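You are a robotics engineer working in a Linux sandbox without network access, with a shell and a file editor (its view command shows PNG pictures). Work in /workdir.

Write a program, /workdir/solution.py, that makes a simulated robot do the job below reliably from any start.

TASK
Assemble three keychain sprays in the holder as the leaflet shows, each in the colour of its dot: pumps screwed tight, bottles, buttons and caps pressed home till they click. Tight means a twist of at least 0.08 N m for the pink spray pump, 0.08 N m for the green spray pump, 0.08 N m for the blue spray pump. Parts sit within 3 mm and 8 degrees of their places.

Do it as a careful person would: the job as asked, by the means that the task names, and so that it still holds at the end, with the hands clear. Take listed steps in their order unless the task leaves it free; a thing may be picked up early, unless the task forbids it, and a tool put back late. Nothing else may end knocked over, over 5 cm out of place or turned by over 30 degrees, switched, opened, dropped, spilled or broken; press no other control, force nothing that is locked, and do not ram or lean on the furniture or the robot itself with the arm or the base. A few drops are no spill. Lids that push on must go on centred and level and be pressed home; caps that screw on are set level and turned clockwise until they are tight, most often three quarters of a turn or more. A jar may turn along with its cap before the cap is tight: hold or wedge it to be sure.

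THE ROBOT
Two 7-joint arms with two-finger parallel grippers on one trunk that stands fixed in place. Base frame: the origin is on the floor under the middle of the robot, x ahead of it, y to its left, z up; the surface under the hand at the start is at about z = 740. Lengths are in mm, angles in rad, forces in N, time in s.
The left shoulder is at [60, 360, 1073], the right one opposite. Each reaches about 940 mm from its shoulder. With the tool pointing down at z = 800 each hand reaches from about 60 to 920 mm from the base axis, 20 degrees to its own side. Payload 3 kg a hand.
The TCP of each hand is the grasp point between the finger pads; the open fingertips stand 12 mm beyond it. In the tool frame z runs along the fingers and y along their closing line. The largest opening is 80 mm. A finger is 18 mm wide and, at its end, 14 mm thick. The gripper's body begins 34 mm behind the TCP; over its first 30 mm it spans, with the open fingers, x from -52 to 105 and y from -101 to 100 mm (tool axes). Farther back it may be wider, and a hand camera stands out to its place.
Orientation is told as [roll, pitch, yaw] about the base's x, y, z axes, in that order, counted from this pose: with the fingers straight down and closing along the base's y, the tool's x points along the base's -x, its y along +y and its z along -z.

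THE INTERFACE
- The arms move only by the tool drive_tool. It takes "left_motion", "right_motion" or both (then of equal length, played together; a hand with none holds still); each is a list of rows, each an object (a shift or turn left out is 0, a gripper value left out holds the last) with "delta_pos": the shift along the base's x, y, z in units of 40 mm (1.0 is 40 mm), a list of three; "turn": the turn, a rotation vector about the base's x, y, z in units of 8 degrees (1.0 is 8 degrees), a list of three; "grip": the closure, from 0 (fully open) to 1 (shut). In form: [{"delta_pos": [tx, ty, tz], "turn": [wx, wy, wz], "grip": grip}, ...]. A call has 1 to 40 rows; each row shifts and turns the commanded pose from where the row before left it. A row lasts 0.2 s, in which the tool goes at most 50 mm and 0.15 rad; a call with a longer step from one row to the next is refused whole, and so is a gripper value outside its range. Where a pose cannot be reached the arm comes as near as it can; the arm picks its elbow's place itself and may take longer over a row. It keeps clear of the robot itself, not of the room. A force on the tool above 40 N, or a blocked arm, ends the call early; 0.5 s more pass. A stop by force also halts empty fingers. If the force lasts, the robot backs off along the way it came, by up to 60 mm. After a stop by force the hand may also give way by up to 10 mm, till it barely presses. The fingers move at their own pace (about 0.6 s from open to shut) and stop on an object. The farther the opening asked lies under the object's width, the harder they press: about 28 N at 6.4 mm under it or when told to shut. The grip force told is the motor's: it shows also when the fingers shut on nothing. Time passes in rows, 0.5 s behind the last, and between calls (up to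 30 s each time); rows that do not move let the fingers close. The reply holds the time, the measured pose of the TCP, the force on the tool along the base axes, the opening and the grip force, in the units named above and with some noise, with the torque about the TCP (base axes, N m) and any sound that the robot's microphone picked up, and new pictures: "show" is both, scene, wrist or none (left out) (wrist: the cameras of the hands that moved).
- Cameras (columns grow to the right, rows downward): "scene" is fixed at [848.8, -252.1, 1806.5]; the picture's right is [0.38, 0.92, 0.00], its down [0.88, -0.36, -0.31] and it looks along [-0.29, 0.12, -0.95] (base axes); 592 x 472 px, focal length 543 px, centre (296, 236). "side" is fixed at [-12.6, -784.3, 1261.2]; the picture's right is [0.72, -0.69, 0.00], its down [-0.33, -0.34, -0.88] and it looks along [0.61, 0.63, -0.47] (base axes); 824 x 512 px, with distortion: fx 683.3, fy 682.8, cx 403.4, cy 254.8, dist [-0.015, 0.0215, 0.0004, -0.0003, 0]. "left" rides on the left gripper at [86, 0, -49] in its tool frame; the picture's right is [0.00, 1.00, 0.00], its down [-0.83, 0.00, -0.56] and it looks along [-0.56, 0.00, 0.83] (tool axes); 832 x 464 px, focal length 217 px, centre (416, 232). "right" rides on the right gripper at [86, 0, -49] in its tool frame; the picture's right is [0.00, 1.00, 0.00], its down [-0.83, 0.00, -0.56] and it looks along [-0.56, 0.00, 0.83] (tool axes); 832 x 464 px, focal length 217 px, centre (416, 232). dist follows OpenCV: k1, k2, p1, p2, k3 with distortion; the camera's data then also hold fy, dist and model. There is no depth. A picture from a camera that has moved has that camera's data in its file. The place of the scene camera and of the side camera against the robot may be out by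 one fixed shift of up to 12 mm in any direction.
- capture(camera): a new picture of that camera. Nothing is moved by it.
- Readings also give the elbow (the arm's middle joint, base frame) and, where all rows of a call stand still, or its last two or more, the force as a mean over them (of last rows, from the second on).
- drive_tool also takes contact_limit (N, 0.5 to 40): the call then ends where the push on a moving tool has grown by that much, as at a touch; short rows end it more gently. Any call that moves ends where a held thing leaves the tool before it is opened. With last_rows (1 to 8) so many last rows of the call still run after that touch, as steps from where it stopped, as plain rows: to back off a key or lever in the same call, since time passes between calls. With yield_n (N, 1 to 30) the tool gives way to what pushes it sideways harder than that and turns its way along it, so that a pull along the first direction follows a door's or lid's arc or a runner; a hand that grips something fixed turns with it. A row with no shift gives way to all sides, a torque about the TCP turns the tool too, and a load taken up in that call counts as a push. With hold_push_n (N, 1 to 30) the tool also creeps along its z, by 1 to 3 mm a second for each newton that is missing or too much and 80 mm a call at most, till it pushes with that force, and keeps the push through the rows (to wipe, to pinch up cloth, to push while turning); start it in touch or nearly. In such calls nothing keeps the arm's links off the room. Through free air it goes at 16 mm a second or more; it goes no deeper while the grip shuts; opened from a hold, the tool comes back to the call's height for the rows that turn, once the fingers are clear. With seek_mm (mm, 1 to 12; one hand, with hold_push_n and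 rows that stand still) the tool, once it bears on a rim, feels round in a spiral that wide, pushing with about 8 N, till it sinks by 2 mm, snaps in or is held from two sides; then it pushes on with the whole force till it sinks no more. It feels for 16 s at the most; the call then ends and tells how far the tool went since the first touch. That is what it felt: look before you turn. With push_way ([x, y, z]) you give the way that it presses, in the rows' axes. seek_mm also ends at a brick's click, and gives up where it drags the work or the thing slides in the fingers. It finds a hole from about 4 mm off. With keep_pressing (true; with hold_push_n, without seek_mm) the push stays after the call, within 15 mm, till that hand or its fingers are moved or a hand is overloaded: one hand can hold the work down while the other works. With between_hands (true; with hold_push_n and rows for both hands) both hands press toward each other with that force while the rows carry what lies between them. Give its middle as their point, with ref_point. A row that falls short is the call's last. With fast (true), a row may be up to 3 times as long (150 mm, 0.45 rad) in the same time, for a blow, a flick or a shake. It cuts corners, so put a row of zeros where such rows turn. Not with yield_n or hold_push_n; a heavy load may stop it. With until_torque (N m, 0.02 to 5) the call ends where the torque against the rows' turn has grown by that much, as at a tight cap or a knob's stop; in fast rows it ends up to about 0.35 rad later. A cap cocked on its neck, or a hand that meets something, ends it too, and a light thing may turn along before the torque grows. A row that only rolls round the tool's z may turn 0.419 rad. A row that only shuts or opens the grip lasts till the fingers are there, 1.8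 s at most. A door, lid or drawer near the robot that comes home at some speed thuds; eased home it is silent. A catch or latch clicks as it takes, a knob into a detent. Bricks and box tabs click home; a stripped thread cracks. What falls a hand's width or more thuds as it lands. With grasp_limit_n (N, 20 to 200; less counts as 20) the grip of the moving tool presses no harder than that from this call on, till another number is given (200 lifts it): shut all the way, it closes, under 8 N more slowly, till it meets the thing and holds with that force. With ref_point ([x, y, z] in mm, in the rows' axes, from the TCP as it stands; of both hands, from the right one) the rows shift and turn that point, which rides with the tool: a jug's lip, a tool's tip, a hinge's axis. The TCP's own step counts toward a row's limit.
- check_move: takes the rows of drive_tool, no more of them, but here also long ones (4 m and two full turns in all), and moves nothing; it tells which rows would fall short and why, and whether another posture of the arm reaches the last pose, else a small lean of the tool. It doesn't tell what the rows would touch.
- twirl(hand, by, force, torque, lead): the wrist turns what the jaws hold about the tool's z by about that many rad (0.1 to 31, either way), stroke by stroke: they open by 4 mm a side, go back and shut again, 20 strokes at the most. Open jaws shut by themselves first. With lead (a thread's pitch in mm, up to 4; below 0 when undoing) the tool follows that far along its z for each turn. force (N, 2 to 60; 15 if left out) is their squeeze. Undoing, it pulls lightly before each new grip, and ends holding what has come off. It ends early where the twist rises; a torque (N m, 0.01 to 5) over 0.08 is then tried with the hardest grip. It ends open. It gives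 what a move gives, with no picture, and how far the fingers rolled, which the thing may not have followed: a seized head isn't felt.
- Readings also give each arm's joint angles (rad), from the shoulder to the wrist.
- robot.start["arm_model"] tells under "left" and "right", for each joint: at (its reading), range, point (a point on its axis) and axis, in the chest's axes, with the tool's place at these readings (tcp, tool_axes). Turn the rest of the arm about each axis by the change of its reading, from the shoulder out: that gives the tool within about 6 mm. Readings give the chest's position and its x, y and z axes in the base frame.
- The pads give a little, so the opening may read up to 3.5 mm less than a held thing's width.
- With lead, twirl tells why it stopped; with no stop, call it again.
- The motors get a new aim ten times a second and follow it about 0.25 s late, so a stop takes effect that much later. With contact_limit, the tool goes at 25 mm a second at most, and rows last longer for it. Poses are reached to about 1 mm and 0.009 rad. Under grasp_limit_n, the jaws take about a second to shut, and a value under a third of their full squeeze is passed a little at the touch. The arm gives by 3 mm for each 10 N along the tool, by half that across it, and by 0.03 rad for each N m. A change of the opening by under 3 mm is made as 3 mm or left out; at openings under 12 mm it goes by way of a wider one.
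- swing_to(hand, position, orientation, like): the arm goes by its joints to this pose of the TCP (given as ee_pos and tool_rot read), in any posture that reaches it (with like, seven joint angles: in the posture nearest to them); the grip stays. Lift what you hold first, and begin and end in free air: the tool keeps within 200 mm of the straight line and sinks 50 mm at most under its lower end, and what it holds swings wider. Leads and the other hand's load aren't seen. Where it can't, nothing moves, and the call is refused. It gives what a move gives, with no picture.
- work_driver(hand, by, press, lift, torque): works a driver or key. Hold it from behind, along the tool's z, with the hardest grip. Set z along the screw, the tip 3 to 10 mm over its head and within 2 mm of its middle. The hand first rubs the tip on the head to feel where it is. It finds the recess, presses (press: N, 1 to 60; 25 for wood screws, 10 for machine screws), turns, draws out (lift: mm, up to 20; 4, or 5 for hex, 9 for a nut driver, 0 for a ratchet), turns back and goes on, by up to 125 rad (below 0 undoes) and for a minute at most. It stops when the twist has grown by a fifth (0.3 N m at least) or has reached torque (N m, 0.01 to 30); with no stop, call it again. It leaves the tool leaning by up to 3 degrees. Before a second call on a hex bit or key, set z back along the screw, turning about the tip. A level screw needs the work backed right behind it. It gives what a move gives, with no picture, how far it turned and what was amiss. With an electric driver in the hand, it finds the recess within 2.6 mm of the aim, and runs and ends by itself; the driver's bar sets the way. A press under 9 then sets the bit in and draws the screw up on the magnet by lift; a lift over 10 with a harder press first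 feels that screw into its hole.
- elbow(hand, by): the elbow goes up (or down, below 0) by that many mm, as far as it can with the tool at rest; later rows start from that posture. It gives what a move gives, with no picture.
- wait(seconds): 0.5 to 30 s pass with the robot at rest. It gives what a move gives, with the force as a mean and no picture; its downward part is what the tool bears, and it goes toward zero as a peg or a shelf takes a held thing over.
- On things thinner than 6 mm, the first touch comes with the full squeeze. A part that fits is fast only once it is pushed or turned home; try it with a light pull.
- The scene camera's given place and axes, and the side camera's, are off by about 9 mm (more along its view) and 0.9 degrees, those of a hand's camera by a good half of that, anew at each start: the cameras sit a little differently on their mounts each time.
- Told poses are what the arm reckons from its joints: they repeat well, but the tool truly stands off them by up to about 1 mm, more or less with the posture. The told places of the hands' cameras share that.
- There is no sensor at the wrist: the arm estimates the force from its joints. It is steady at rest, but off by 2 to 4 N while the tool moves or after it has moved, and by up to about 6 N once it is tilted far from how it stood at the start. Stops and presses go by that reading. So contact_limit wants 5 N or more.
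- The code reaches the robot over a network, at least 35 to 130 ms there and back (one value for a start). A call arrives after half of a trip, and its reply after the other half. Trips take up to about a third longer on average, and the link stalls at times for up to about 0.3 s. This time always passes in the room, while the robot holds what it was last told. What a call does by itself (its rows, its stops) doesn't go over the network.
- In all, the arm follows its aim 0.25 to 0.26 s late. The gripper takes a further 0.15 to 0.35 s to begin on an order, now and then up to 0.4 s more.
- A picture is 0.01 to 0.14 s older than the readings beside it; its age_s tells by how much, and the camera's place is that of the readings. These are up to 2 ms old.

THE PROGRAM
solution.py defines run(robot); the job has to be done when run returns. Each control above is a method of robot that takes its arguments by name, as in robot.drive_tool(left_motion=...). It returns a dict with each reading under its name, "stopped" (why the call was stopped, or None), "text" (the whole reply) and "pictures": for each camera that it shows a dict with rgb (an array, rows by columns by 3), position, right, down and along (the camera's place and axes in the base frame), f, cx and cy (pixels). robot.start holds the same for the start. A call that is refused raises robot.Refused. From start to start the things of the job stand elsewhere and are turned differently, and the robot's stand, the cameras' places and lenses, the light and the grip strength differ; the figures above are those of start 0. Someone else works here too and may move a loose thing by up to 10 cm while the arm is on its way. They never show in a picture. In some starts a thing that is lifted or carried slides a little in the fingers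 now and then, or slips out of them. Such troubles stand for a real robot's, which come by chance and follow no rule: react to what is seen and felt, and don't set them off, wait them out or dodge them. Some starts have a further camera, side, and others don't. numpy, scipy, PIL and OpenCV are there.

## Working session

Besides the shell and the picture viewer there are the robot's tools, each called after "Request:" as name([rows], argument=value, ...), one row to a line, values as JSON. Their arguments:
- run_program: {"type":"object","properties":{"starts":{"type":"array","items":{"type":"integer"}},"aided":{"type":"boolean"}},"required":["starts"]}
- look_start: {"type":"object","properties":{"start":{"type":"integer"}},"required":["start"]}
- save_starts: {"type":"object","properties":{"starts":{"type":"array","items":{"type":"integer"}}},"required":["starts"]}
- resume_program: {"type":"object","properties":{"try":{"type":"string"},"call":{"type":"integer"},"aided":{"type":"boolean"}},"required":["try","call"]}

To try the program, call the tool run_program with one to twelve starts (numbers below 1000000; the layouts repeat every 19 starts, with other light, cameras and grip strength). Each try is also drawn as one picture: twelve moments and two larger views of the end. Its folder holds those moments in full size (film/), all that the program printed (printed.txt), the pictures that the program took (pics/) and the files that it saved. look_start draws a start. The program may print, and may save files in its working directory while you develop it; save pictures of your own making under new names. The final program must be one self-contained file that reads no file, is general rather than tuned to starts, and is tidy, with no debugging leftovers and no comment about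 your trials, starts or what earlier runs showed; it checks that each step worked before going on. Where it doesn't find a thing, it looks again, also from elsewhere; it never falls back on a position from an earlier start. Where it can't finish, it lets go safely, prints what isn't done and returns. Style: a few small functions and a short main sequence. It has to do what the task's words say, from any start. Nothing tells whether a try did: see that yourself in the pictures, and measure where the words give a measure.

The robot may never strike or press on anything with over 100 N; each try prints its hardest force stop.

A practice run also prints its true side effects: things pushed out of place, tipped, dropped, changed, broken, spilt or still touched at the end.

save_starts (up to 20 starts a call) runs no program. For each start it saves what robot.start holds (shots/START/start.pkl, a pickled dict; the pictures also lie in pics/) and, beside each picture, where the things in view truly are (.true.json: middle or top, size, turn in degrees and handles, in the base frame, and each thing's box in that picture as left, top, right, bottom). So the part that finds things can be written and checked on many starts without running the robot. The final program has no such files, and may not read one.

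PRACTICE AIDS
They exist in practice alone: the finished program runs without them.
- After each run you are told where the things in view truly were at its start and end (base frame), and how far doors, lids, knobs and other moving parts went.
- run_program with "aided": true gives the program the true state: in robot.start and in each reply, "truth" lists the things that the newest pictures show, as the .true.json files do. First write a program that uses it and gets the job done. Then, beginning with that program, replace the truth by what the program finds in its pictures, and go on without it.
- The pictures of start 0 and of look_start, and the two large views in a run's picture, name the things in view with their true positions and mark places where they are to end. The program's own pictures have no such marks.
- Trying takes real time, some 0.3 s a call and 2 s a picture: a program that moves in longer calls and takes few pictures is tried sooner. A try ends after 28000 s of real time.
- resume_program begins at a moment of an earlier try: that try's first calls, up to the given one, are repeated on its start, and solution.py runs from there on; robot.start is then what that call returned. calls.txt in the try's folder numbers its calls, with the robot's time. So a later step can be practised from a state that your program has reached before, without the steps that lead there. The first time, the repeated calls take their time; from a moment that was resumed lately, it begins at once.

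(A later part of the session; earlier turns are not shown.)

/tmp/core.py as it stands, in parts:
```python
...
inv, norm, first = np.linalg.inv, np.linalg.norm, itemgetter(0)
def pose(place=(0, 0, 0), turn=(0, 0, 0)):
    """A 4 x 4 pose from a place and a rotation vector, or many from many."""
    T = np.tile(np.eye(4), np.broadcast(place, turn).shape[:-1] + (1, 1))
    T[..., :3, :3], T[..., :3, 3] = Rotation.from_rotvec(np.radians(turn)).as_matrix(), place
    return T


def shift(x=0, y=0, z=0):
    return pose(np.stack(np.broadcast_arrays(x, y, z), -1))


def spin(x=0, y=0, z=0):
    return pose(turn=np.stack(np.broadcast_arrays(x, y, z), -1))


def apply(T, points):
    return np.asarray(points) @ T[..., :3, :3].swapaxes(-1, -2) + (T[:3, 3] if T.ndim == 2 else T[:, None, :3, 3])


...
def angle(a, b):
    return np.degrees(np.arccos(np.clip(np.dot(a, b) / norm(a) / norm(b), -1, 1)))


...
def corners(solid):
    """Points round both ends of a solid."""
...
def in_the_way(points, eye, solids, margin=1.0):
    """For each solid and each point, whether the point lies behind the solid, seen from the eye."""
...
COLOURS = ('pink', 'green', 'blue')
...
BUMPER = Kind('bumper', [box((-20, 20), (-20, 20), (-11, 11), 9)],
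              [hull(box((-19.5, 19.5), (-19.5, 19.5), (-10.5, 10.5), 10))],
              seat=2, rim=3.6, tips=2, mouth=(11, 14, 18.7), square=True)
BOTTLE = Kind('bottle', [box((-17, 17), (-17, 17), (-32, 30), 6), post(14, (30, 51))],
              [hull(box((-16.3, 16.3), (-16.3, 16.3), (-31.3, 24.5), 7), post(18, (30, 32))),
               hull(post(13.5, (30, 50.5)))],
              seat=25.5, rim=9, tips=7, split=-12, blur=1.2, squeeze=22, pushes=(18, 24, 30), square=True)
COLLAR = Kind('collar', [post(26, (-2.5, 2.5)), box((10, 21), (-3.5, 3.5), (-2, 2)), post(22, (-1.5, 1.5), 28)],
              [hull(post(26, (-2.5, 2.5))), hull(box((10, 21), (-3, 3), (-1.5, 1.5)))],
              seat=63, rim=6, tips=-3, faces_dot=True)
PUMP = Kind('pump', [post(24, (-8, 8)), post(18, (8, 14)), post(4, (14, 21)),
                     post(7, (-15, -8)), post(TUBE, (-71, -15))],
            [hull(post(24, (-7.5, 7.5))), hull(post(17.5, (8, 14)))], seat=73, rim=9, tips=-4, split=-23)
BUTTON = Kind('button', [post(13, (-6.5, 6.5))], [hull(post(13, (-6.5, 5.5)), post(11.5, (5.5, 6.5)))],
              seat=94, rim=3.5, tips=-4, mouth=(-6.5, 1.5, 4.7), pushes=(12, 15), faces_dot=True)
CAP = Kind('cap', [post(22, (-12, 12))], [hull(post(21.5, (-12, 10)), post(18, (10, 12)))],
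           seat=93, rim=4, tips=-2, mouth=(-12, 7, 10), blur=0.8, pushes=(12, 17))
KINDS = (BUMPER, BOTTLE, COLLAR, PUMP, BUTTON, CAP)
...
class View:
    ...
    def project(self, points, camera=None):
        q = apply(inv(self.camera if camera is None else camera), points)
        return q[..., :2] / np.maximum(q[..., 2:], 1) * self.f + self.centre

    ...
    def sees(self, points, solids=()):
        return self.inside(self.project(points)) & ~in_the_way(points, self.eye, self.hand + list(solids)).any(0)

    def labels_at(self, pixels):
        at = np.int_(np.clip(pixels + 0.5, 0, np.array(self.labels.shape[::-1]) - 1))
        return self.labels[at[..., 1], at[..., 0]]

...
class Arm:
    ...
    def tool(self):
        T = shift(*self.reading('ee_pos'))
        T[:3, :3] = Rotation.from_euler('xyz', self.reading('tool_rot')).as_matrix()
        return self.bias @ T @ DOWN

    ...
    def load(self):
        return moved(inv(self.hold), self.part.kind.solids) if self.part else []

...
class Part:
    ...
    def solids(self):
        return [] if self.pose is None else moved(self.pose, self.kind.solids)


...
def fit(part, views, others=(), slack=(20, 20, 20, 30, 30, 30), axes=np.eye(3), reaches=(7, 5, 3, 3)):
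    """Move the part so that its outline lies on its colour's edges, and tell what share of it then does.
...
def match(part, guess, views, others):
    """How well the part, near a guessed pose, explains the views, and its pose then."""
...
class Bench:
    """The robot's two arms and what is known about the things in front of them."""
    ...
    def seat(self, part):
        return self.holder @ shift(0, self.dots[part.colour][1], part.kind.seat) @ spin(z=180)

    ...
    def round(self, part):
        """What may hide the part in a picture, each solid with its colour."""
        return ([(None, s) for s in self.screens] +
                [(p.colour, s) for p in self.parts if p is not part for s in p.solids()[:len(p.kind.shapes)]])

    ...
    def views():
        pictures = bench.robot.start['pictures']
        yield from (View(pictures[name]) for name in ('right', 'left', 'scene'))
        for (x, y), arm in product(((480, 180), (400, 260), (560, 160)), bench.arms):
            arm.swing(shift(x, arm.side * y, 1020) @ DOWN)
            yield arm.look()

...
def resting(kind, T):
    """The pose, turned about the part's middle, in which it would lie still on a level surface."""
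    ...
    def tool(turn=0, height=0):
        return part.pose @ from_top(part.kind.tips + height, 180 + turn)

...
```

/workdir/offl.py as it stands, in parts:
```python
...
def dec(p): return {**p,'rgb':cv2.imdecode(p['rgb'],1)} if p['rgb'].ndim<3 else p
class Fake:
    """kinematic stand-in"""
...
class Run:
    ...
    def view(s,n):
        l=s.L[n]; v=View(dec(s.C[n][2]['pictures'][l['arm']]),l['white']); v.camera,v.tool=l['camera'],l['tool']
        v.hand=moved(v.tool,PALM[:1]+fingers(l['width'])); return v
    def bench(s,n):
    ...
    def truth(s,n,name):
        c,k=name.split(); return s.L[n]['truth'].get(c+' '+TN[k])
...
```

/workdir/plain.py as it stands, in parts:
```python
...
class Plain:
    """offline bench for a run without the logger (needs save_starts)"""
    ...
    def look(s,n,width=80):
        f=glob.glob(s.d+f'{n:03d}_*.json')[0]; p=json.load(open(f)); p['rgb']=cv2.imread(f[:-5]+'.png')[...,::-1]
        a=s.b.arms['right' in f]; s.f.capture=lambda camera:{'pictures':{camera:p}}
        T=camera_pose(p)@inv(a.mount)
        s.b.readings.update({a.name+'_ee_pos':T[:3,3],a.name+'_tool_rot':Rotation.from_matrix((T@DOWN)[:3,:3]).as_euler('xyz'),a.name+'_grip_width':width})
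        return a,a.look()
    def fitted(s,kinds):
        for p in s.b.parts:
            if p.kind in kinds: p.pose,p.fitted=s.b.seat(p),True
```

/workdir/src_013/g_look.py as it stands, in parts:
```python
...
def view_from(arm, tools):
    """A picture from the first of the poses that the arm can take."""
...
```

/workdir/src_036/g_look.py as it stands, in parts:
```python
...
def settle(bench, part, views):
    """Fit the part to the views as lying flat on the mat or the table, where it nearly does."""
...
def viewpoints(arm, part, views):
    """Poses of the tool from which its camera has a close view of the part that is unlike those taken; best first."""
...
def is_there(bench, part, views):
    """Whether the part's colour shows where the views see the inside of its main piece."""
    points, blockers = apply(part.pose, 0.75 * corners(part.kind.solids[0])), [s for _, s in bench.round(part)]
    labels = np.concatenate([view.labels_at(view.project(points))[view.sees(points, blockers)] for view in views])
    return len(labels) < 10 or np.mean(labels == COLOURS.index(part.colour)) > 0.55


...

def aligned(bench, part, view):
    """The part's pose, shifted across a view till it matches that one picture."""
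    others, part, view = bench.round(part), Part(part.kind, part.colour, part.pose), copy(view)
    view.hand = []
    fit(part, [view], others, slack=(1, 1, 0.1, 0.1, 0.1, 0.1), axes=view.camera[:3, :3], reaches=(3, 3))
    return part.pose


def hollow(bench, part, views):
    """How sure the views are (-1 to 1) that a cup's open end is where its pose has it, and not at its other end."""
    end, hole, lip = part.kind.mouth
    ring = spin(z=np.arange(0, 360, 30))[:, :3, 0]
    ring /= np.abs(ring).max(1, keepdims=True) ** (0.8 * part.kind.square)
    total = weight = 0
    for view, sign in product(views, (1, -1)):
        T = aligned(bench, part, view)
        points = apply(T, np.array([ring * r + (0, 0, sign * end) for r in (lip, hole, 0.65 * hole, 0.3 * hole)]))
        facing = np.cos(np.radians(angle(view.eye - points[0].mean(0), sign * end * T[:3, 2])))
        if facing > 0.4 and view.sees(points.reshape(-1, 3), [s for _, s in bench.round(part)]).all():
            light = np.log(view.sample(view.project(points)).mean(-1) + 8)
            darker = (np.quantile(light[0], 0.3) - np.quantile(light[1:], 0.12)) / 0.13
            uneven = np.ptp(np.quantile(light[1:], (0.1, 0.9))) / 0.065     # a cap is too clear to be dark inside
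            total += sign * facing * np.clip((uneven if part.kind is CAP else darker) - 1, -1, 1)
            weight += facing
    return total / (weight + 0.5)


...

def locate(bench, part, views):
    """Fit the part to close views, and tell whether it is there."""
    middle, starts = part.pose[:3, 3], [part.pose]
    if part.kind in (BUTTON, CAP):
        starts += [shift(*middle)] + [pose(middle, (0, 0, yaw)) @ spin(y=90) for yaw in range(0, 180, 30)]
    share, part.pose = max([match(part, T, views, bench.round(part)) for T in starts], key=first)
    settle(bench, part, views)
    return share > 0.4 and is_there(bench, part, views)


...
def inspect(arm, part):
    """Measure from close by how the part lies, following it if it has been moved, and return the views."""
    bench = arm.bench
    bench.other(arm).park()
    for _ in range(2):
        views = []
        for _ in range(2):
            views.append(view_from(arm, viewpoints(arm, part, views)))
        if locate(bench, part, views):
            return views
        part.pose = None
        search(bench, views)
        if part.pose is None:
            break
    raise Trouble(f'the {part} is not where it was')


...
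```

View /tmp/a.png

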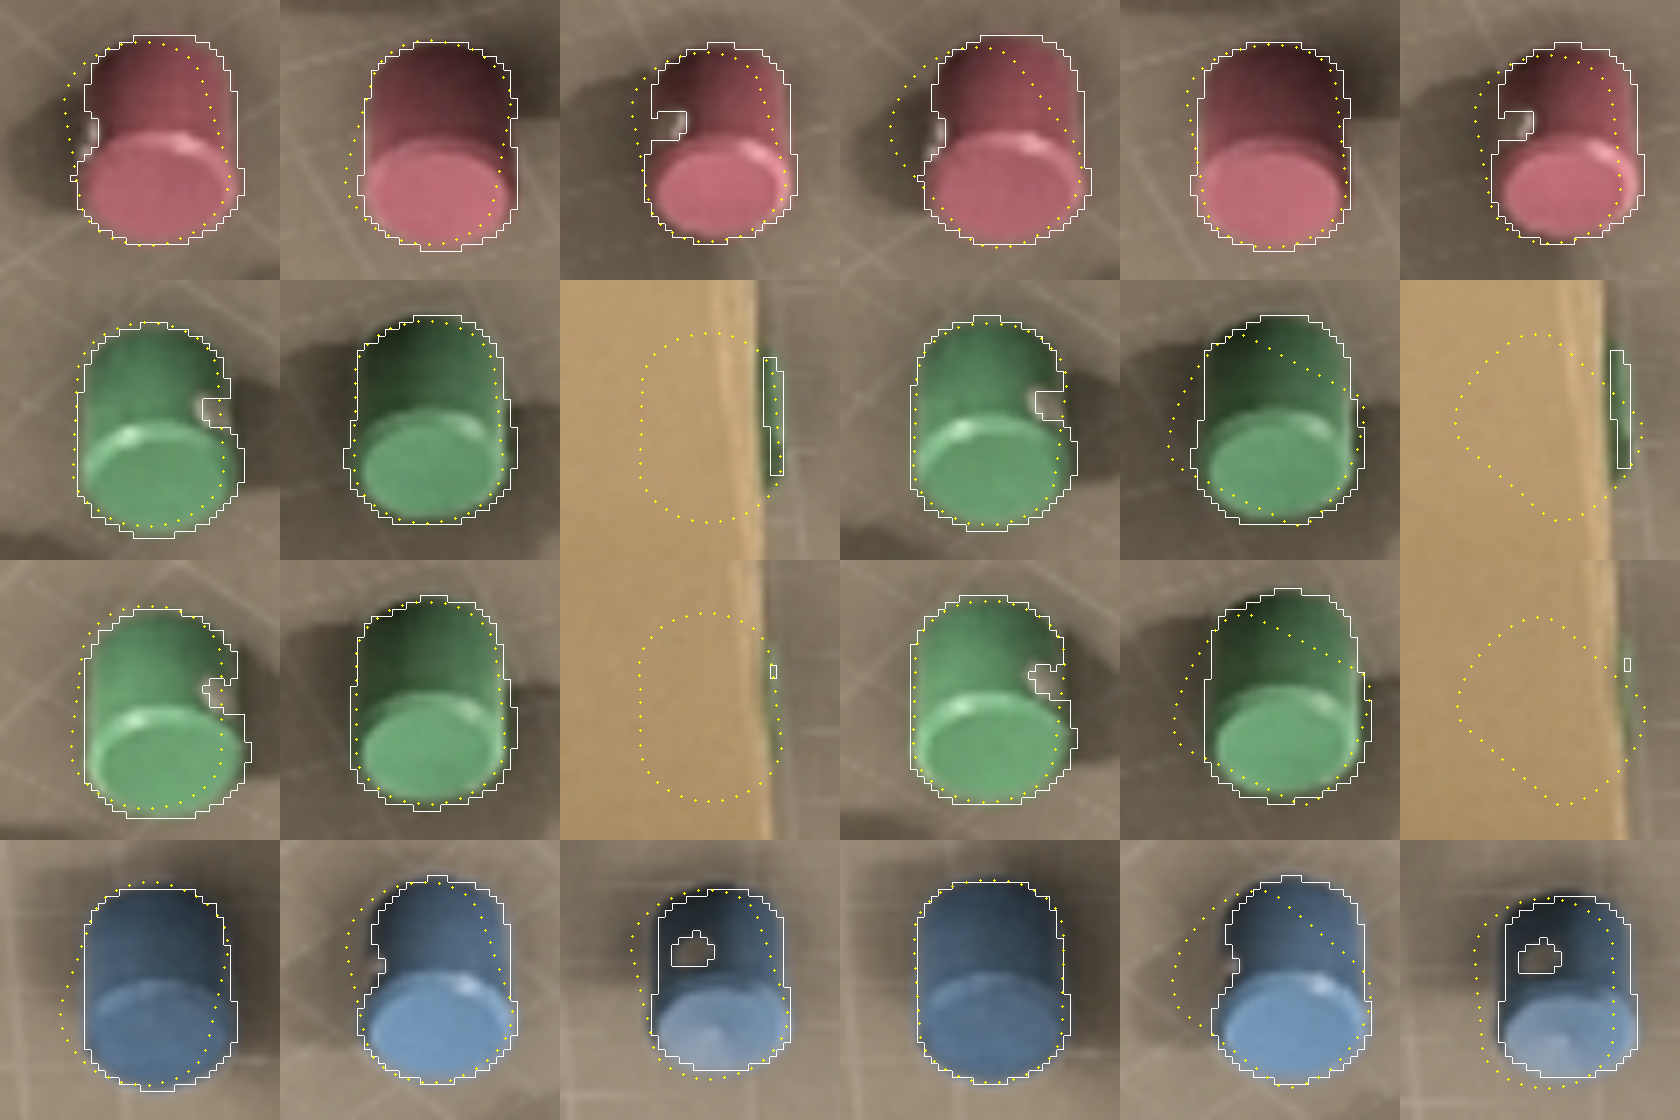

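```bash
cd /workdir; export OMP_NUM_THREADS=1 OPENBLAS_NUM_THREADS=1; grep -n -A16 "^def in_the_way" src/a_geom.py; grep -n -A10 "^def corners" src/a_geom.py; ls -d runs/*/looks.pkl | wc -l; python - <<'E'
from offl import *
R=Run('024_start118')
for n,l in R.L.items():
    if 'button' in l['part']: print(n,l['part'],l['tags'])
E
```

```text
119:def in_the_way(points, eye, solids, margin=1.0):
120-    """For each solid and each point, whether the point lies behind the solid, seen from the eye."""
121-    if not solids:
122-        return np.zeros((0, len(points)), bool)
123-    T, half, radius = map(np.array, zip(*solids))
124-    start = (eye - T[:, None, :3, 3]) @ T[:, :3, :3]
125-    ray = (points - eye) @ T[:, :3, :3] + 1e-9
126-    reach = (half + margin - np.outer(radius, (0.1, 0.1, 0)))[:, None] * np.sign(ray)
127-    enter, leave = ((-reach - start) / ray).max(2), ((reach - start) / ray).min(2)
128-    return (enter < leave) & (leave > 0) & (enter < 0.985)
129-
97:def corners(solid):
98-    """Points round both ends of a solid."""
99-    T, half, radius = solid
100-    a = np.radians(np.linspace(0, 90, 7 if radius else 1))
101-    quarter = half[:2] - radius + radius * np.c_[np.cos(a), np.sin(a)]
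102-    ring = np.concatenate([quarter * signs for signs in product((-1, 1), repeat=2)])
103-    return apply(T, np.concatenate([np.c_[ring, np.full(len(ring), z)] for z in (-half[2], half[2])]))
104-
105-
106-def skin(solids, step):
107-    """Points about a step apart all over the solids."""
103
78 green button ['view_from', 'inspect', 'w', 'pick', 'next_step', 'assemble', 'attempt', 'run']
83 green button ['view_from', 'inspect', 'w', 'pick', 'next_step', 'assemble', 'attempt', 'run']
89 green button ['take', 'w', 'pick', 'next_step', 'assemble', 'attempt', 'run', 'run']
112 blue button ['view_from', 'inspect', 'w', 'pick', 'next_step', 'assemble', 'attempt', 'run']
115 blue button ['view_from', 'inspect', 'w', 'pick', 'next_step', 'assemble', 'attempt', 'run']
119 blue button ['take', 'w', 'pick', 'next_step', 'assemble', 'attempt', 'run', 'run']
643 pink button ['view_from', 'inspect', 'w', 'pick', 'fetch', 'next_step', 'assemble', 'attempt']
646 pink button ['view_from', 'inspect', 'w', 'pick', 'fetch', 'next_step', 'assemble', 'attempt']
648 pink button ['view_from', 'orient', 'w', 'pick', 'fetch', 'next_step', 'assemble', 'attempt']
653 pink button ['take', 'w', 'pick', 'fetch', 'next_step', 'assemble', 'attempt', 'run']
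660 pink button ['put_on', 'fit_part', 'w', 'next_step', 'assemble', 'attempt', 'run', 'run']
696 pink button ['check_seat', 'fit_part', 'w', 'next_step', 'assemble', 'attempt', 'run', 'run']
700 pink button ['bearing', 'w', 'turn_to_dot', 'fit_part', 'w', 'next_step', 'assemble', 'attempt']
708 pink button ['bearing', 'w', 'turn_to_dot', 'fit_part', 'w', 'next_step', 'assemble', 'attempt']
714 green button ['view_from', 'inspect', 'w', 'pick', 'fetch', 'next_step', 'assemble', 'attempt']
717 green button ['view_from', 'inspect', 'w', 'pick', 'fetch', 'next_step', 'assemble', 'attempt']
720 green button ['take', 'w', 'pick', 'fetch', 'next_step', 'assemble', 'attempt', 'run']
731 green button ['put_on', 'fit_part', 'w', 'next_step', 'assemble', 'attempt', 'run', 'run']
737 green button ['check_seat', 'fit_part', 'w', 'next_step', 'assemble', 'attempt', 'run', 'run']
740 green button ['bearing', 'w', 'turn_to_dot', 'fit_part', 'w', 'next_step', 'assemble', 'attempt']
747 blue button ['view_from', 'inspect', 'w', 'pick', 'fetch', 'next_step', 'assemble', 'attempt']
750 blue button ['view_from', 'inspect', 'w', 'pick', 'fetch', 'next_step', 'assemble', 'attempt']
754 blue button ['view_from', 'orient', 'w', 'pick', 'fetch', 'next_step', 'assemble', 'attempt']
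757 blue button ['take', 'w', 'pick', 'fetch', 'next_step', 'assemble', 'attempt', 'run']
764 blue button ['put_on', 'fit_part', 'w', 'next_step', 'assemble', 'attempt', 'run', 'run']
770 blue button ['check_seat', 'fit_part', 'w', 'next_step', 'assemble', 'attempt', 'run', 'run']
773 blue button ['bearing', 'w', 'turn_to_dot', 'fit_part', 'w', 'next_step', 'assemble', 'attempt']
```

```bash
cd /workdir; export OMP_NUM_THREADS=1 OPENBLAS_NUM_THREADS=1; cat > t92.py <<'E'
from plain import *
from multiprocessing import Pool
def shape_share(b,p,T,V,rest):
    others=b.round(p); out=[]
    for v in V:
        v=copy(v); v.hand=[]
        q=Part(p.kind,p.colour,resting(p.kind,T) if rest else T)
        out.append(fit(q,[v],others,slack=(1,1,.1,.1,.1,.1),axes=v.camera[:3,:3],reaches=(3,3)))
    return np.mean(out)
def case(b,p,V,up):
    m=p.pose[:3,3]; starts=[p.pose,shift(*m)]+[pose(m,(0,0,y))@spin(y=90) for y in range(0,180,30)]
    R=[match(p,T,V,b.round(p)) for T in starts]
    ok=np.array([(abs(T[2,2])>.7)==up for _,T in R]); s=np.array([x for x,_ in R])
    a=np.array([shape_share(b,p,T,V,0) for _,T in R]); c=np.array([shape_share(b,p,T,V,1) for _,T in R])
    mg=lambda s:(s[ok].max() if ok.any() else 0)-(s[~ok].max() if (~ok).any() else 0)
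    return [mg(x) for x in (s,a,c,(s+c)/2,(s+2*c)/3)]
def one(d):
    out=[]
    try: R=Run(d)
    except Exception: return out
    ns=[n for n,l in R.L.items() if 'inspect' in l['tags'] and l['part'].split()[-1:] in (['button'],['cap'])]
    for n,k in zip(ns,ns[1:]):
        name=R.L[n]['part']
        if R.L[k]['part']!=name or any(n<j<k for j in R.L): continue
        t=R.truth(k,name) if R.L[k].get('truth') else None
        b=R.bench(k); p=b.P[name]
        if not t or p.pose is None or norm(p.pose[:3,3]-t['centre'])>6: continue
        up=abs(np.cos(np.radians(t['tilt'])))>.7
        for e in (0,.5,-.5):
            V=[R.view(n),R.view(k)]
            for v in V: v.camera=v.camera@spin(y=e)
            out.append((d,n,name,t['tilt'],e,*case(b,p,V,up)))
    return out
if __name__=='__main__':
    P=Plain('036_start222'); b=P.b; P.fitted((BUMPER,BOTTLE,COLLAR,PUMP))
    for name,ns in (('pink button',(660,663,667)),('green button',(874,879,882)),('blue button',(905,908,911))):
        V=[P.look(n,80)[1] for n in ns]; p=b.P[name]; p.pose=shift(*V[2].tool[:2,3],754.5); print(name,np.round(case(b,p,V[:2],True),2)); p.pose=None
    ds=sorted(os.path.dirname(f) for f in glob.glob('runs/0[12]*/looks.pkl') if f[5:8] in ('015','018','024','029'))
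    with Pool(2) as pool: rows=sum(pool.map(one,ds,1),[])
    pickle.dump(rows,open('/tmp/t92.pkl','wb'))
    for kind in ('button','cap'):
        for e in (0,.5,-.5):
            M=np.array([r[5:] for r in rows if kind in r[2] and r[4]==e]); print(kind,e,len(M),'wrong',(M<0).sum(0),'q5',np.quantile(M,.05,axis=0),'min',M.min(0))
E
time timeout 560 python t92.py
```

```text
pink button [-0.07  0.01  0.12  0.03  0.06]
green button [0.03 0.15 0.17 0.1  0.12]
blue button [-0.06  0.01  0.15  0.05  0.08]
button 0 58 wrong [4 0 0 0 0] q5 [-0.02  0.03  0.03  0.03  0.04] min [-0.07  0.01  0.01  0.02  0.02]
button 0.5 58 wrong [38  6  3  4  2] q5 [-0.09 -0.03  0.02 -0.    0.01] min [-0.09 -0.06 -0.04 -0.03 -0.03]
button -0.5 58 wrong [24  8  7  6  6] q5 [-0.07 -0.04 -0.03 -0.03 -0.03] min [-0.11 -0.08 -0.07 -0.04 -0.05]
cap 0 48 wrong [1 0 0 0 0] q5 [0.08 0.1  0.1  0.1  0.1 ] min [-0.    0.07  0.07  0.04  0.05]
cap 0.5 48 wrong [11  0  0  0  0] q5 [-0.05  0.08  0.12  0.05  0.08] min [-0.09  0.06  0.08  0.01  0.04]
cap -0.5 48 wrong [9 0 0 1 0] q5 [-0.08  0.1   0.11  0.04  0.07] min [-0.1   0.03  0.08 -0.    0.03]
real	0m41.349s
user	1m13.316s
sys	0m4.179s
```

```bash
cd /workdir; python - <<'E'
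import pickle,numpy as np
rows=pickle.load(open('/tmp/t92.pkl','rb'))
for r in rows:
    if 'button' in r[2] and (r[7]<0.05 and r[4]==0 or r[7]<0 or r[4]==0 and r[5]<0): print(*r[:5],np.round(r[5:],2))
import collections
print(collections.Counter((r[2].split()[1],round(r[3]/30)*30) for r in rows if r[4]==0))
E
grep -n "def square_options" -A45 src/f_grasp.py
```

```text
runs/015_start59 552 pink button 0 0 [0.06 0.01 0.01 0.04 0.03]
runs/015_start59 552 pink button 0 0.5 [ 0.05  0.01 -0.    0.02  0.01]
runs/015_start61 591 green button 0 0 [0.03 0.03 0.03 0.04 0.04]
runs/015_start61 591 green button 0 -0.5 [ 0.03  0.03 -0.02  0.02  0.  ]
runs/015_start61 631 blue button 0 -0.5 [-0.01 -0.02 -0.02 -0.02 -0.02]
runs/015_start63 669 green button 0 0.5 [-0.   -0.03 -0.02 -0.02 -0.02]
runs/015_start65 553 pink button 0 0 [-0.04  0.12  0.12  0.05  0.07]
runs/015_start65 553 pink button 0 -0.5 [ 0.03  0.   -0.03 -0.   -0.01]
runs/015_start65 587 green button 0 -0.5 [-0.02 -0.04 -0.05 -0.03 -0.03]
runs/015_start68 112 green button 0 0 [0.05 0.04 0.04 0.05 0.04]
runs/015_start69 542 pink button 180 -0.5 [-0.04 -0.04 -0.03 -0.04 -0.03]
runs/024_start114 648 pink button 0 0 [0.02 0.03 0.03 0.03 0.03]
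runs/024_start118 78 green button 0 0 [0.02 0.02 0.02 0.02 0.02]
runs/024_start118 643 pink button 0 0 [-0.07  0.12  0.13  0.03  0.06]
runs/024_start118 643 pink button 0 0.5 [-0.04 -0.05 -0.04 -0.03 -0.03]
runs/024_start129 649 green button 0 0 [-0.07  0.08  0.17  0.05  0.09]
runs/024_start131 168 green button 0 0 [-0.02  0.15  0.16  0.07  0.1 ]
runs/024_start131 168 green button 0 -0.5 [-0.02 -0.08 -0.07 -0.04 -0.05]
runs/024_start131 800 green button 0 -0.5 [-0.01 -0.07 -0.07 -0.04 -0.05]
runs/024_start132 665 green button 0 0 [0.06 0.04 0.04 0.05 0.05]
Counter({('button', 0): 54, ('cap', 0): 45, ('cap', 90): 3, ('button', 90): 3, ('button', 180): 1})
60:def square_options(bench, part):
61-    grasps = [grasp for grasp in square_grasps(part.kind) if part.pose[2, :3] @ grasp.reach[:3, 2] < -0.6]
62-    if not grasps:
63-        return []
64-    costs, _, reaches, _, openings = map(np.array, zip(*grasps))
65-    costs += crowding(bench, part, part.pose @ reaches, openings)
66-    return [grasp._replace(cost=cost) for cost, grasp in zip(costs, grasps) if cost < 7]
67-
68-
69-def loose_options(bench, part):
70-    """Search for grasps of a part in a tight corner; the fingers may meet it askew and draw it in as they shut."""
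71-    base, frames, rolling = handles(part.kind)
72-    own, random = skin(part.kind.solids, part.kind.width / 7), np.random.default_rng(bench.surveys)
73-    low, high = np.array([(-20, -1000, -6, 2.5, -40, -33), (20, 1000, 6, 9, 40, 33)])
74-
75-    def build(i, x):
76-        roll, lean, aside, depth, skew, offset = x.T
77-        hold = frames[i] @ spin(z=roll * rolling[i]) @ spin(y=lean) @ DOWN @ shift(aside, 0, depth - 12)
78-        return hold @ spin(z=skew) @ shift(y=offset), hold
79-
80-    def rate(i, x):
81-        reach, hold = build(i, x)
82-        between = apply(inv(reach), own)
83-        swept = (np.abs(between[..., 0]) < 11) & (between[..., 2] < 14)
84-        opening = np.maximum(2 * (np.abs(between[..., 1]) * swept).max(1) + 9, 13)
85-        sunk = -gap_to(apply(part.pose @ reach @ inv(hold), own[::7]), bench.floor + bench.things(part), 0)
86-        cost = (base[i] + (x[:, 2] / 6) ** 2 + ((9 - x[:, 3]) / 5) ** 2 + np.abs(x[:, 4]) / 15 + np.abs(x[:, 5]) / 12
87-                + 3 * np.clip([sunk - 4, opening - 79], 0, None).sum(0))
88-        return cost + crowding(bench, part, part.pose @ reach, opening), opening
89-
90-    i, x = random.integers(len(frames), size=20000), random.uniform(low, high, (20000, 6))
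91-    x[:, 4:] *= random.random((len(x), 2)) < 0.6
92-    down = np.flatnonzero((part.pose @ build(i, x)[0])[:, 2, 2] < -0.65)[:2000]
93-    costs = rate(i[down], x[down])[0]
94-    keep = np.argsort(costs)[:200]
95-    i, x, costs = i[down][keep], x[down][keep], costs[keep]
96-    for scale in np.geomspace(1.5, 0.25, 50):
97-        step = random.normal(size=x.shape) * (7, 7, 3, 2, 10, 8) * scale * (random.random(x.shape) < 0.5)
98-        tried = np.clip(x + step, low, high)
99-        new = rate(i, tried)[0]
100-        x[new < costs], costs = tried[new < costs], np.minimum(new, costs)
101-    return [Grasp(cost, 'move', reach, hold, opening)
102-            for cost, reach, hold, opening in zip(costs, *build(i, x), rate(i, x)[1]) if cost < 14 and opening <= 80]
103-
104-
105-@cache
```

```bash
cd /workdir; export OMP_NUM_THREADS=1 OPENBLAS_NUM_THREADS=1; sed -e "s/for e in (0,.5,-.5):\$/for e in (0,.5,-.5):/" t92.py > t93.py; python - <<'E'
s=open('/workdir/t93.py').read()
s=s.replace("        for e in (0,.5,-.5):\n            V=[R.view(n),R.view(k)]","        j=min(x for x in R.L if x>k)\n        if 'orient' not in R.L[j]['tags']: continue\n        for e in (0,.5,-.5):\n            V=[R.view(n),R.view(k),R.view(j)]")
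s=s.replace("in ('015','018','024','029')","in ('013','014','015','016','017','018','024','025','026','029')").replace('t92.pkl','t93.pkl')
s+='''    for r in rows:
        if r[7]<0.05 or r[9]<0.04: print(*r[:5],np.round(r[5:],2))
'''
open('/workdir/t93.py','w').write(s)
E
time timeout 560 python t93.py
```

```text
pink button [-0.07  0.01  0.12  0.03  0.06]
green button [0.03 0.15 0.17 0.1  0.12]
blue button [-0.06  0.01  0.15  0.05  0.08]
button 0 59 wrong [0 0 0 0 0] q5 [0.04 0.11 0.12 0.1  0.12] min [0.   0.06 0.06 0.09 0.08]
button 0.5 59 wrong [18  1  1  1  1] q5 [-0.07  0.04  0.07  0.02  0.04] min [-0.1  -0.04 -0.03 -0.02 -0.02]
button -0.5 59 wrong [17  0  0  0  0] q5 [-0.06  0.06  0.08  0.03  0.05] min [-0.09  0.04  0.05  0.02  0.04]
cap 0 18 wrong [0 0 0 0 0] q5 [0.23 0.26 0.28 0.25 0.26] min [0.17 0.22 0.23 0.21 0.22]
cap 0.5 18 wrong [0 0 0 0 0] q5 [0.15 0.23 0.24 0.22 0.23] min [0.13 0.22 0.23 0.18 0.2 ]
cap -0.5 18 wrong [0 0 0 0 0] q5 [0.06 0.21 0.26 0.16 0.19] min [0.06 0.14 0.19 0.15 0.17]
runs/014_start53 575 pink button 0 -0.5 [0.06 0.05 0.05 0.07 0.06]
runs/017_start77 688 pink button 0 0.5 [-0.05  0.1   0.07  0.02  0.04]
runs/024_start118 643 pink button 0 0.5 [-0.06  0.03  0.07  0.01  0.03]
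runs/025_start135 688 green button 0 0.5 [-0.03 -0.04 -0.03 -0.02 -0.02]
runs/025_start148 607 pink button 0 0.5 [-0.07  0.04  0.07  0.02  0.04]
runs/026_start144 631 green button 0 -0.5 [-0.02  0.04  0.05  0.02  0.04]
runs/026_start151 647 pink button 0 -0.5 [0.06 0.1  0.05 0.06 0.06]
real	0m58.446s
user	1m45.127s
sys	0m3.365s
```

```bash
cd /workdir; export OMP_NUM_THREADS=1 OPENBLAS_NUM_THREADS=1; python - <<'E'
p='src/g_look.py'; s=open(p).read()
def rep(old,new):
    global s
    assert s.count(old)==1,old; s=s.replace(old,new)
rep('''    points, blockers = apply(part.pose, 0.75 * corners(part.kind.solids[0])), [s for _, s in bench.round(part)]
    labels = np.concatenate([view.labels_at(view.project(points))[view.sees(points, blockers)] for view in views])
''','''    points, labels = apply(part.pose, 0.75 * corners(part.kind.solids[0])), []
    for view in views:
        seen = view.sees(points, [s for _, s in bench.round(part)])
        seen &= ~in_the_way(points, view.eye, bench.screens, margin=3).any(0)
        labels += list(view.labels_at(view.project(points[seen])) == COLOURS.index(part.colour))
''')
rep('''np.mean(labels == COLOURS.index(part.colour)) > 0.55''','''np.mean(labels) > 0.55''')
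rep('''def aligned(bench, part, view):
    """The part's pose, shifted across a view till it matches that one picture."""
    others, part, view = bench.round(part), Part(part.kind, part.colour, part.pose), copy(view)
    view.hand = []
    fit(part, [view], others, slack=(1, 1, 0.1, 0.1, 0.1, 0.1), axes=view.camera[:3, :3], reaches=(3, 3))
    return part.pose
''','''def aligned(bench, part, T, view):
    """Shift a pose of the part across a view till it matches that one picture: how well it does, and the pose."""
    others, part, view = bench.round(part), Part(part.kind, part.colour, T), copy(view)
    view.hand = []
    share = fit(part, [view], others, slack=(1, 1, 0.1, 0.1, 0.1, 0.1), axes=view.camera[:3, :3], reaches=(3, 3))
    return share, part.pose
''')
rep('''        T = aligned(bench, part, view)
        points''','''        _, T = aligned(bench, part, part.pose, view)
        points''')
rep('''    T = aligned(bench, part, view)
    turns''','''    _, T = aligned(bench, part, part.pose, view)
    turns''')
rep('''def locate(bench, part, views):
    """Fit the part to close views, and tell whether it is there."""
    middle, starts = part.pose[:3, 3], [part.pose]
    if part.kind in (BUTTON, CAP):
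        starts += [shift(*middle)] + [pose(middle, (0, 0, yaw)) @ spin(y=90) for yaw in range(0, 180, 30)]
    share, part.pose = max([match(part, T, views, bench.round(part)) for T in starts], key=first)
''','''def cup_matches(bench, part, views):
    """Match a small cup as standing and as lying; these look alike, so its shape is also judged view by view."""
    middle = part.pose[:3, 3]
    for start in [part.pose, shift(*middle)] + [pose(middle, (0, 0, yaw)) @ spin(y=90) for yaw in range(0, 180, 30)]:
        share, T = match(part, start, views, bench.round(part))
        shape = np.mean([aligned(bench, part, resting(part.kind, T), view)[0] for view in views])
        yield (share + 2 * shape) / 3, T


def locate(bench, part, views):
    """Fit the part to close views, and tell whether it is there."""
    if part.kind in (BUTTON, CAP):
        share, part.pose = max(cup_matches(bench, part, views), key=first)
    else:
        share, part.pose = match(part, part.pose, views, bench.round(part))
''')
rep('''        for _ in range(2):
            views.append(view_from(arm, viewpoints(arm, part, views)))
''','''        for _ in range(3 if part.kind is BUTTON else 2):
            views.append(view_from(arm, viewpoints(arm, part, views)))
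''')
open(p,'w').write(s)
E
grep -n "aligned(" src/*.py; cat > t94.py <<'E'
from plain import *
from multiprocessing import Pool
OLD={}; exec(compile(''.join(open(f).read() for f in sorted(glob.glob('/workdir/src_036/*.py'))),'old','exec'),OLD)
def old_there(b,p,V):
    points, blockers = apply(p.pose, 0.75 * corners(p.kind.solids[0])), [s for _, s in b.round(p)]
    labels = np.concatenate([view.labels_at(view.project(points))[view.sees(points, blockers)] for view in V])
    return len(labels) < 10 or np.mean(labels == COLOURS.index(p.colour)) > 0.55
def one(d):
    out=[]; diff=[]
    try: R=Run(d)
    except Exception: return out,diff
    ns=[n for n,l in R.L.items() if 'inspect' in l['tags'] and l['part'].split()[-1:] in (['button'],['cap'])]
    for n,k in zip(ns,ns[1:]):
        name=R.L[n]['part']
        if R.L[k]['part']!=name or any(n<j<k for j in R.L): continue
        t=R.truth(k,name) if R.L[k].get('truth') else None
        b=R.bench(k); p=b.P[name]
        if not t or p.pose is None or norm(p.pose[:3,3]-t['centre'])>6: continue
        j=min([x for x in R.L if x>k],default=k); N=[n,k]+[j]*('orient' in R.L[j]['tags']); T0=p.pose
        for e in (0,.5):
            V=[R.view(x) for x in N]
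            for v in V: v.camera=v.camera@spin(y=e)
            p.pose=T0; sh=max(cup_matches(b,p,V),key=first)[0]; ok=locate(b,p,V)
            tilt=angle(p.pose[:3,2],(0,0,1)); te=abs(min(tilt,180-tilt)-min(t['tilt'],180-t['tilt']))
            out.append((d,n,name,len(N),e,sh,ok,norm(p.pose[:3,3]-t['centre']),te))
        p.pose=shift(25,10)@T0; V=[R.view(x) for x in N]
        ok=locate(b,p,V)
        if ok and norm(p.pose[:3,3]-t['centre'])>4: diff.append(('false',d,n,name))
    for n,l in R.L.items():
        if l['tags'][0] in ('take','check_seat') and l['part'] in [str(q) for q in Bench(Fake(dict(R.C[0][2],pictures={k:dec(p) for k,p in R.C[0][2]['pictures'].items()}))).parts[:0]]+[f'{c} {k.name}' for c in COLOURS for k in KINDS]:
            b=R.bench(n); p=b.P[l['part']]
            if l['tags'][0]=='check_seat': p.pose=b.seat(p)
            if p.pose is None: continue
            V=[R.view(n)]; a,c=old_there(b,p,V),is_there(b,p,V)
            if a!=c: diff.append(('there',d,n,l['part'],l['tags'][0],a,c))
    return out,diff
if __name__=='__main__':
    P=Plain('036_start222'); b=P.b; P.fitted((BUMPER,BOTTLE,COLLAR,PUMP))
    for name,ns in (('pink button',(660,663,667)),('green button',(786,791,794)),('green button',(830,835,838)),('blue button',(905,908,911))):
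        V=[P.look(n,80)[1] for n in ns]; p=b.P[name]; p.pose=shift(*V[2].tool[:2,3],754.5); print(name,locate(b,p,V[:2]),round(angle(p.pose[:3,2],(0,0,1))),old_there(b,p,V[2:]),is_there(b,p,V[2:])); p.pose=None
    ds=sorted(os.path.dirname(f) for f in glob.glob('runs/0[12]*/looks.pkl') if f[5:8] in ('018','024','025','026','029'))
    with Pool(2) as pool: res=pool.map(one,ds,1)
    rows=sum([r[0] for r in res],[])
    for kind in ('button','cap'):
        for e in (0,.5):
            M=np.array([r[5:] for r in rows if kind in r[2] and r[4]==e],float); print(kind,e,len(M),'share min/q5',M[:,0].min(),np.quantile(M[:,0],.05),'ok',M[:,1].sum(),'pos max',M[:,2].max(),'tilt>5',(M[:,3]>5).sum())
    for r in rows:
        if not r[6] or r[8]>5: print(*r[:5],np.round(r[5:],2))
    for r in res:
        for x in r[1]: print(x)
E
time timeout 570 python t94.py
```

```text
src/g_look.py:70:def aligned(bench, part, T, view):
src/g_look.py:85:        _, T = aligned(bench, part, part.pose, view)
src/g_look.py:99:    _, T = aligned(bench, part, part.pose, view)
src/g_look.py:133:        shape = np.mean([aligned(bench, part, resting(part.kind, T), view)[0] for view in views])
pink button True 0 True True
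green button True 0 False True
green button True 0 False True
blue button True 12 True True
button 0 96 share min/q5 0.478430559241261 0.5511534862289545 ok 96.0 pos max 2.758896494084225 tilt>5 0
button 0.5 96 share min/q5 0.3388576954289937 0.4090390720668995 ok 93.0 pos max 3.6414250040308778 tilt>5 12
cap 0 80 share min/q5 0.552598674651937 0.6321850503179979 ok 80.0 pos max 3.3830201114900063 tilt>5 2
cap 0.5 80 share min/q5 0.5359161738876459 0.5707022700591523 ok 80.0 pos max 3.6137883613861947 tilt>5 5
runs/024_start114 648 pink button 2 0.5 [ 0.54  1.    1.24 16.65]
runs/024_start115 658 green button 3 0.5 [ 0.57  1.    0.45 13.54]
runs/024_start118 643 pink button 3 0.5 [ 0.37  0.    2.43 12.04]
runs/024_start121 559 pink button 2 0.5 [ 0.56  1.    0.77 12.36]
runs/025_start133 88 green button 2 0.5 [ 0.48  1.    2.06 11.74]
runs/025_start133 670 pink button 2 0.5 [0.38 0.   3.07 0.  ]
runs/025_start133 824 pink cap 2 0.5 [0.59 1.   2.49 9.24]
runs/025_start134 644 pink button 2 0.5 [ 0.54  1.    0.79 12.67]
runs/025_start135 662 green button 2 0.5 [ 0.41  1.    2.   90.  ]
runs/025_start135 688 green button 3 0.5 [ 0.34  0.    0.94 90.  ]
runs/025_start135 786 green cap 2 0.5 [0.57 1.   1.47 8.34]
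runs/025_start149 742 green button 2 0.5 [ 0.41  1.    1.62 90.  ]
runs/025_start150 783 pink cap 2 0 [ 0.63  1.    1.97 21.22]
runs/025_start150 783 pink cap 2 0.5 [0.6  1.   2.19 8.9 ]
runs/026_start143 871 pink cap 2 0 [ 0.6   1.    1.47 10.45]
runs/026_start143 871 pink cap 2 0.5 [ 0.63  1.    2.38 16.83]
runs/026_start147 611 pink button 2 0.5 [ 0.55  1.    1.04 16.92]
runs/026_start147 643 green button 2 0.5 [ 0.55  1.    1.17 16.42]
runs/026_start147 713 pink cap 2 0.5 [ 0.54  1.    0.33 10.93]
runs/026_start152 631 pink button 2 0.5 [ 0.43  1.    1.76 90.  ]
real	3m18.593s
user	6m14.800s
sys	0m3.960s
```

```bash
cd /workdir; export OMP_NUM_THREADS=1 OPENBLAS_NUM_THREADS=1; python - <<'E'
p='src/g_look.py'; s=open(p).read()
old='''        share, T = match(part, start, views, bench.round(part))
        shape = np.mean([aligned(bench, part, resting(part.kind, T), view)[0] for view in views])
        yield (share + 2 * shape) / 3, T
'''
new='''        share, found = match(part, start, views, bench.round(part))
        for T in found, resting(part.kind, found):
            yield (share + 2 * np.mean([aligned(bench, part, T, view)[0] for view in views])) / 3, T
'''
assert old in s; open(p,'w').write(s.replace(old,new))
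s=open('t94.py').read()
a=s.index("    for n,l in R.L.items():\n        if l['tags'][0]"); c=s.index("    return out,diff\nif")
s=s[:a]+s[c:]
s=s.replace("            out.append((d,n,name,len(N),e,sh,ok,norm(p.pose[:3,3]-t['centre']),te))","""            pe=norm(p.pose[:3,3]-t['centre']); m=T0[:3,3]
            so,p.pose=max([match(p,T,V,b.round(p)) for T in [T0,shift(*m)]+[pose(m,(0,0,y))@spin(y=90) for y in range(0,180,30)]],key=first); settle(b,p,V)
            tilt=angle(p.pose[:3,2],(0,0,1)); to=abs(min(tilt,180-tilt)-min(t['tilt'],180-t['tilt']))
            out.append((d,n,name,len(N),e,sh,ok,pe,te,to,t['tilt'],so))""")
s=s.replace("'tilt>5',(M[:,3]>5).sum())","'tilt>5',(M[:,3]>5).sum(),'old',(M[:,4]>5).sum(),'old notok',(M[:,6]<.4).sum())")
open('t94.py','w').write(s)
E
time timeout 570 python t94.py
```

```text
pink button True 0 True True
green button True 0 False True
green button True 0 False True
blue button True 0 True True
button 0 96 share min/q5 0.49605310407854253 0.5519366285670232 ok 96.0 pos max 2.758896494084225 tilt>5 0 old 2 old notok 0
button 0.5 96 share min/q5 0.35206684088692125 0.40964338920073035 ok 93.0 pos max 3.6414250040308778 tilt>5 4 old 45 old notok 4
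cap 0 80 share min/q5 0.5835114972976617 0.6397057008825128 ok 80.0 pos max 3.3488474628530596 tilt>5 2 old 2 old notok 0
cap 0.5 80 share min/q5 0.5359161738876459 0.5708524686532171 ok 80.0 pos max 3.6137883613861947 tilt>5 1 old 24 old notok 0
runs/024_start118 643 pink button 3 0.5 [ 0.37  0.    2.28  0.   90.    0.    0.38]
runs/025_start133 670 pink button 2 0.5 [0.38 0.   3.07 0.   0.   0.   0.43]
runs/025_start135 662 green button 2 0.5 [ 0.41  1.    2.   90.    0.    0.    0.47]
runs/025_start135 688 green button 3 0.5 [ 0.35  0.    0.94 90.   90.    0.    0.38]
runs/025_start149 742 green button 2 0.5 [ 0.41  1.    1.62 90.   90.   90.    0.42]
runs/025_start150 783 pink cap 2 0 [ 0.64  1.    1.97 21.22 21.22  0.    0.72]
runs/026_start143 871 pink cap 2 0 [ 0.61  1.    1.47 10.45 10.45  0.    0.63]
runs/026_start143 871 pink cap 2 0.5 [ 0.65  1.    2.38 16.83 16.83  0.    0.71]
runs/026_start152 631 pink button 2 0.5 [ 0.43  1.    1.76 90.    0.    0.    0.44]
real	2m9.094s
user	3m57.071s
sys	0m5.013s
```

```bash
cd /workdir; cat src/*.py > solution.py; python lint.py; python -c "import solution"; diff -r src src_036 | head -90; cp -r src src_037
```

```text
long calibrate 25
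long loose_options 33
unused run 1802
1811 lines; 0 over 120
diff -r src/g_look.py src_036/g_look.py
55,60c55,57
<     points, labels = apply(part.pose, 0.75 * corners(part.kind.solids[0])), []
<     for view in views:
<         seen = view.sees(points, [s for _, s in bench.round(part)])
<         seen &= ~in_the_way(points, view.eye, bench.screens, margin=3).any(0)
<         labels += list(view.labels_at(view.project(points[seen])) == COLOURS.index(part.colour))
<     return len(labels) < 10 or np.mean(labels) > 0.55
---
>     points, blockers = apply(part.pose, 0.75 * corners(part.kind.solids[0])), [s for _, s in bench.round(part)]
>     labels = np.concatenate([view.labels_at(view.project(points))[view.sees(points, blockers)] for view in views])
>     return len(labels) < 10 or np.mean(labels == COLOURS.index(part.colour)) > 0.55
70,72c67,69
< def aligned(bench, part, T, view):
<     """Shift a pose of the part across a view till it matches that one picture: how well it does, and the pose."""
<     others, part, view = bench.round(part), Part(part.kind, part.colour, T), copy(view)
---
> def aligned(bench, part, view):
>     """The part's pose, shifted across a view till it matches that one picture."""
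>     others, part, view = bench.round(part), Part(part.kind, part.colour, part.pose), copy(view)
74,75c71,72
<     share = fit(part, [view], others, slack=(1, 1, 0.1, 0.1, 0.1, 0.1), axes=view.camera[:3, :3], reaches=(3, 3))
<     return share, part.pose
---
>     fit(part, [view], others, slack=(1, 1, 0.1, 0.1, 0.1, 0.1), axes=view.camera[:3, :3], reaches=(3, 3))
>     return part.pose
85c82
<         _, T = aligned(bench, part, part.pose, view)
---
>         T = aligned(bench, part, view)
99c96
<     _, T = aligned(bench, part, part.pose, view)
---
>     T = aligned(bench, part, view)
128,136d124
< def cup_matches(bench, part, views):
<     """Match a small cup as standing and as lying; these look alike, so its shape is also judged view by view."""
<     middle = part.pose[:3, 3]
<     for start in [part.pose, shift(*middle)] + [pose(middle, (0, 0, yaw)) @ spin(y=90) for yaw in range(0, 180, 30)]:
<         share, found = match(part, start, views, bench.round(part))
<         for T in found, resting(part.kind, found):
<             yield (share + 2 * np.mean([aligned(bench, part, T, view)[0] for view in views])) / 3, T
< 
< 
138a127
>     middle, starts = part.pose[:3, 3], [part.pose]
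140,142c129,130
<         share, part.pose = max(cup_matches(bench, part, views), key=first)
<     else:
<         share, part.pose = match(part, part.pose, views, bench.round(part))
---
>         starts += [shift(*middle)] + [pose(middle, (0, 0, yaw)) @ spin(y=90) for yaw in range(0, 180, 30)]
>     share, part.pose = max([match(part, T, views, bench.round(part)) for T in starts], key=first)
177c165
<         for _ in range(3 if part.kind is BUTTON else 2):
---
>         for _ in range(2):
```

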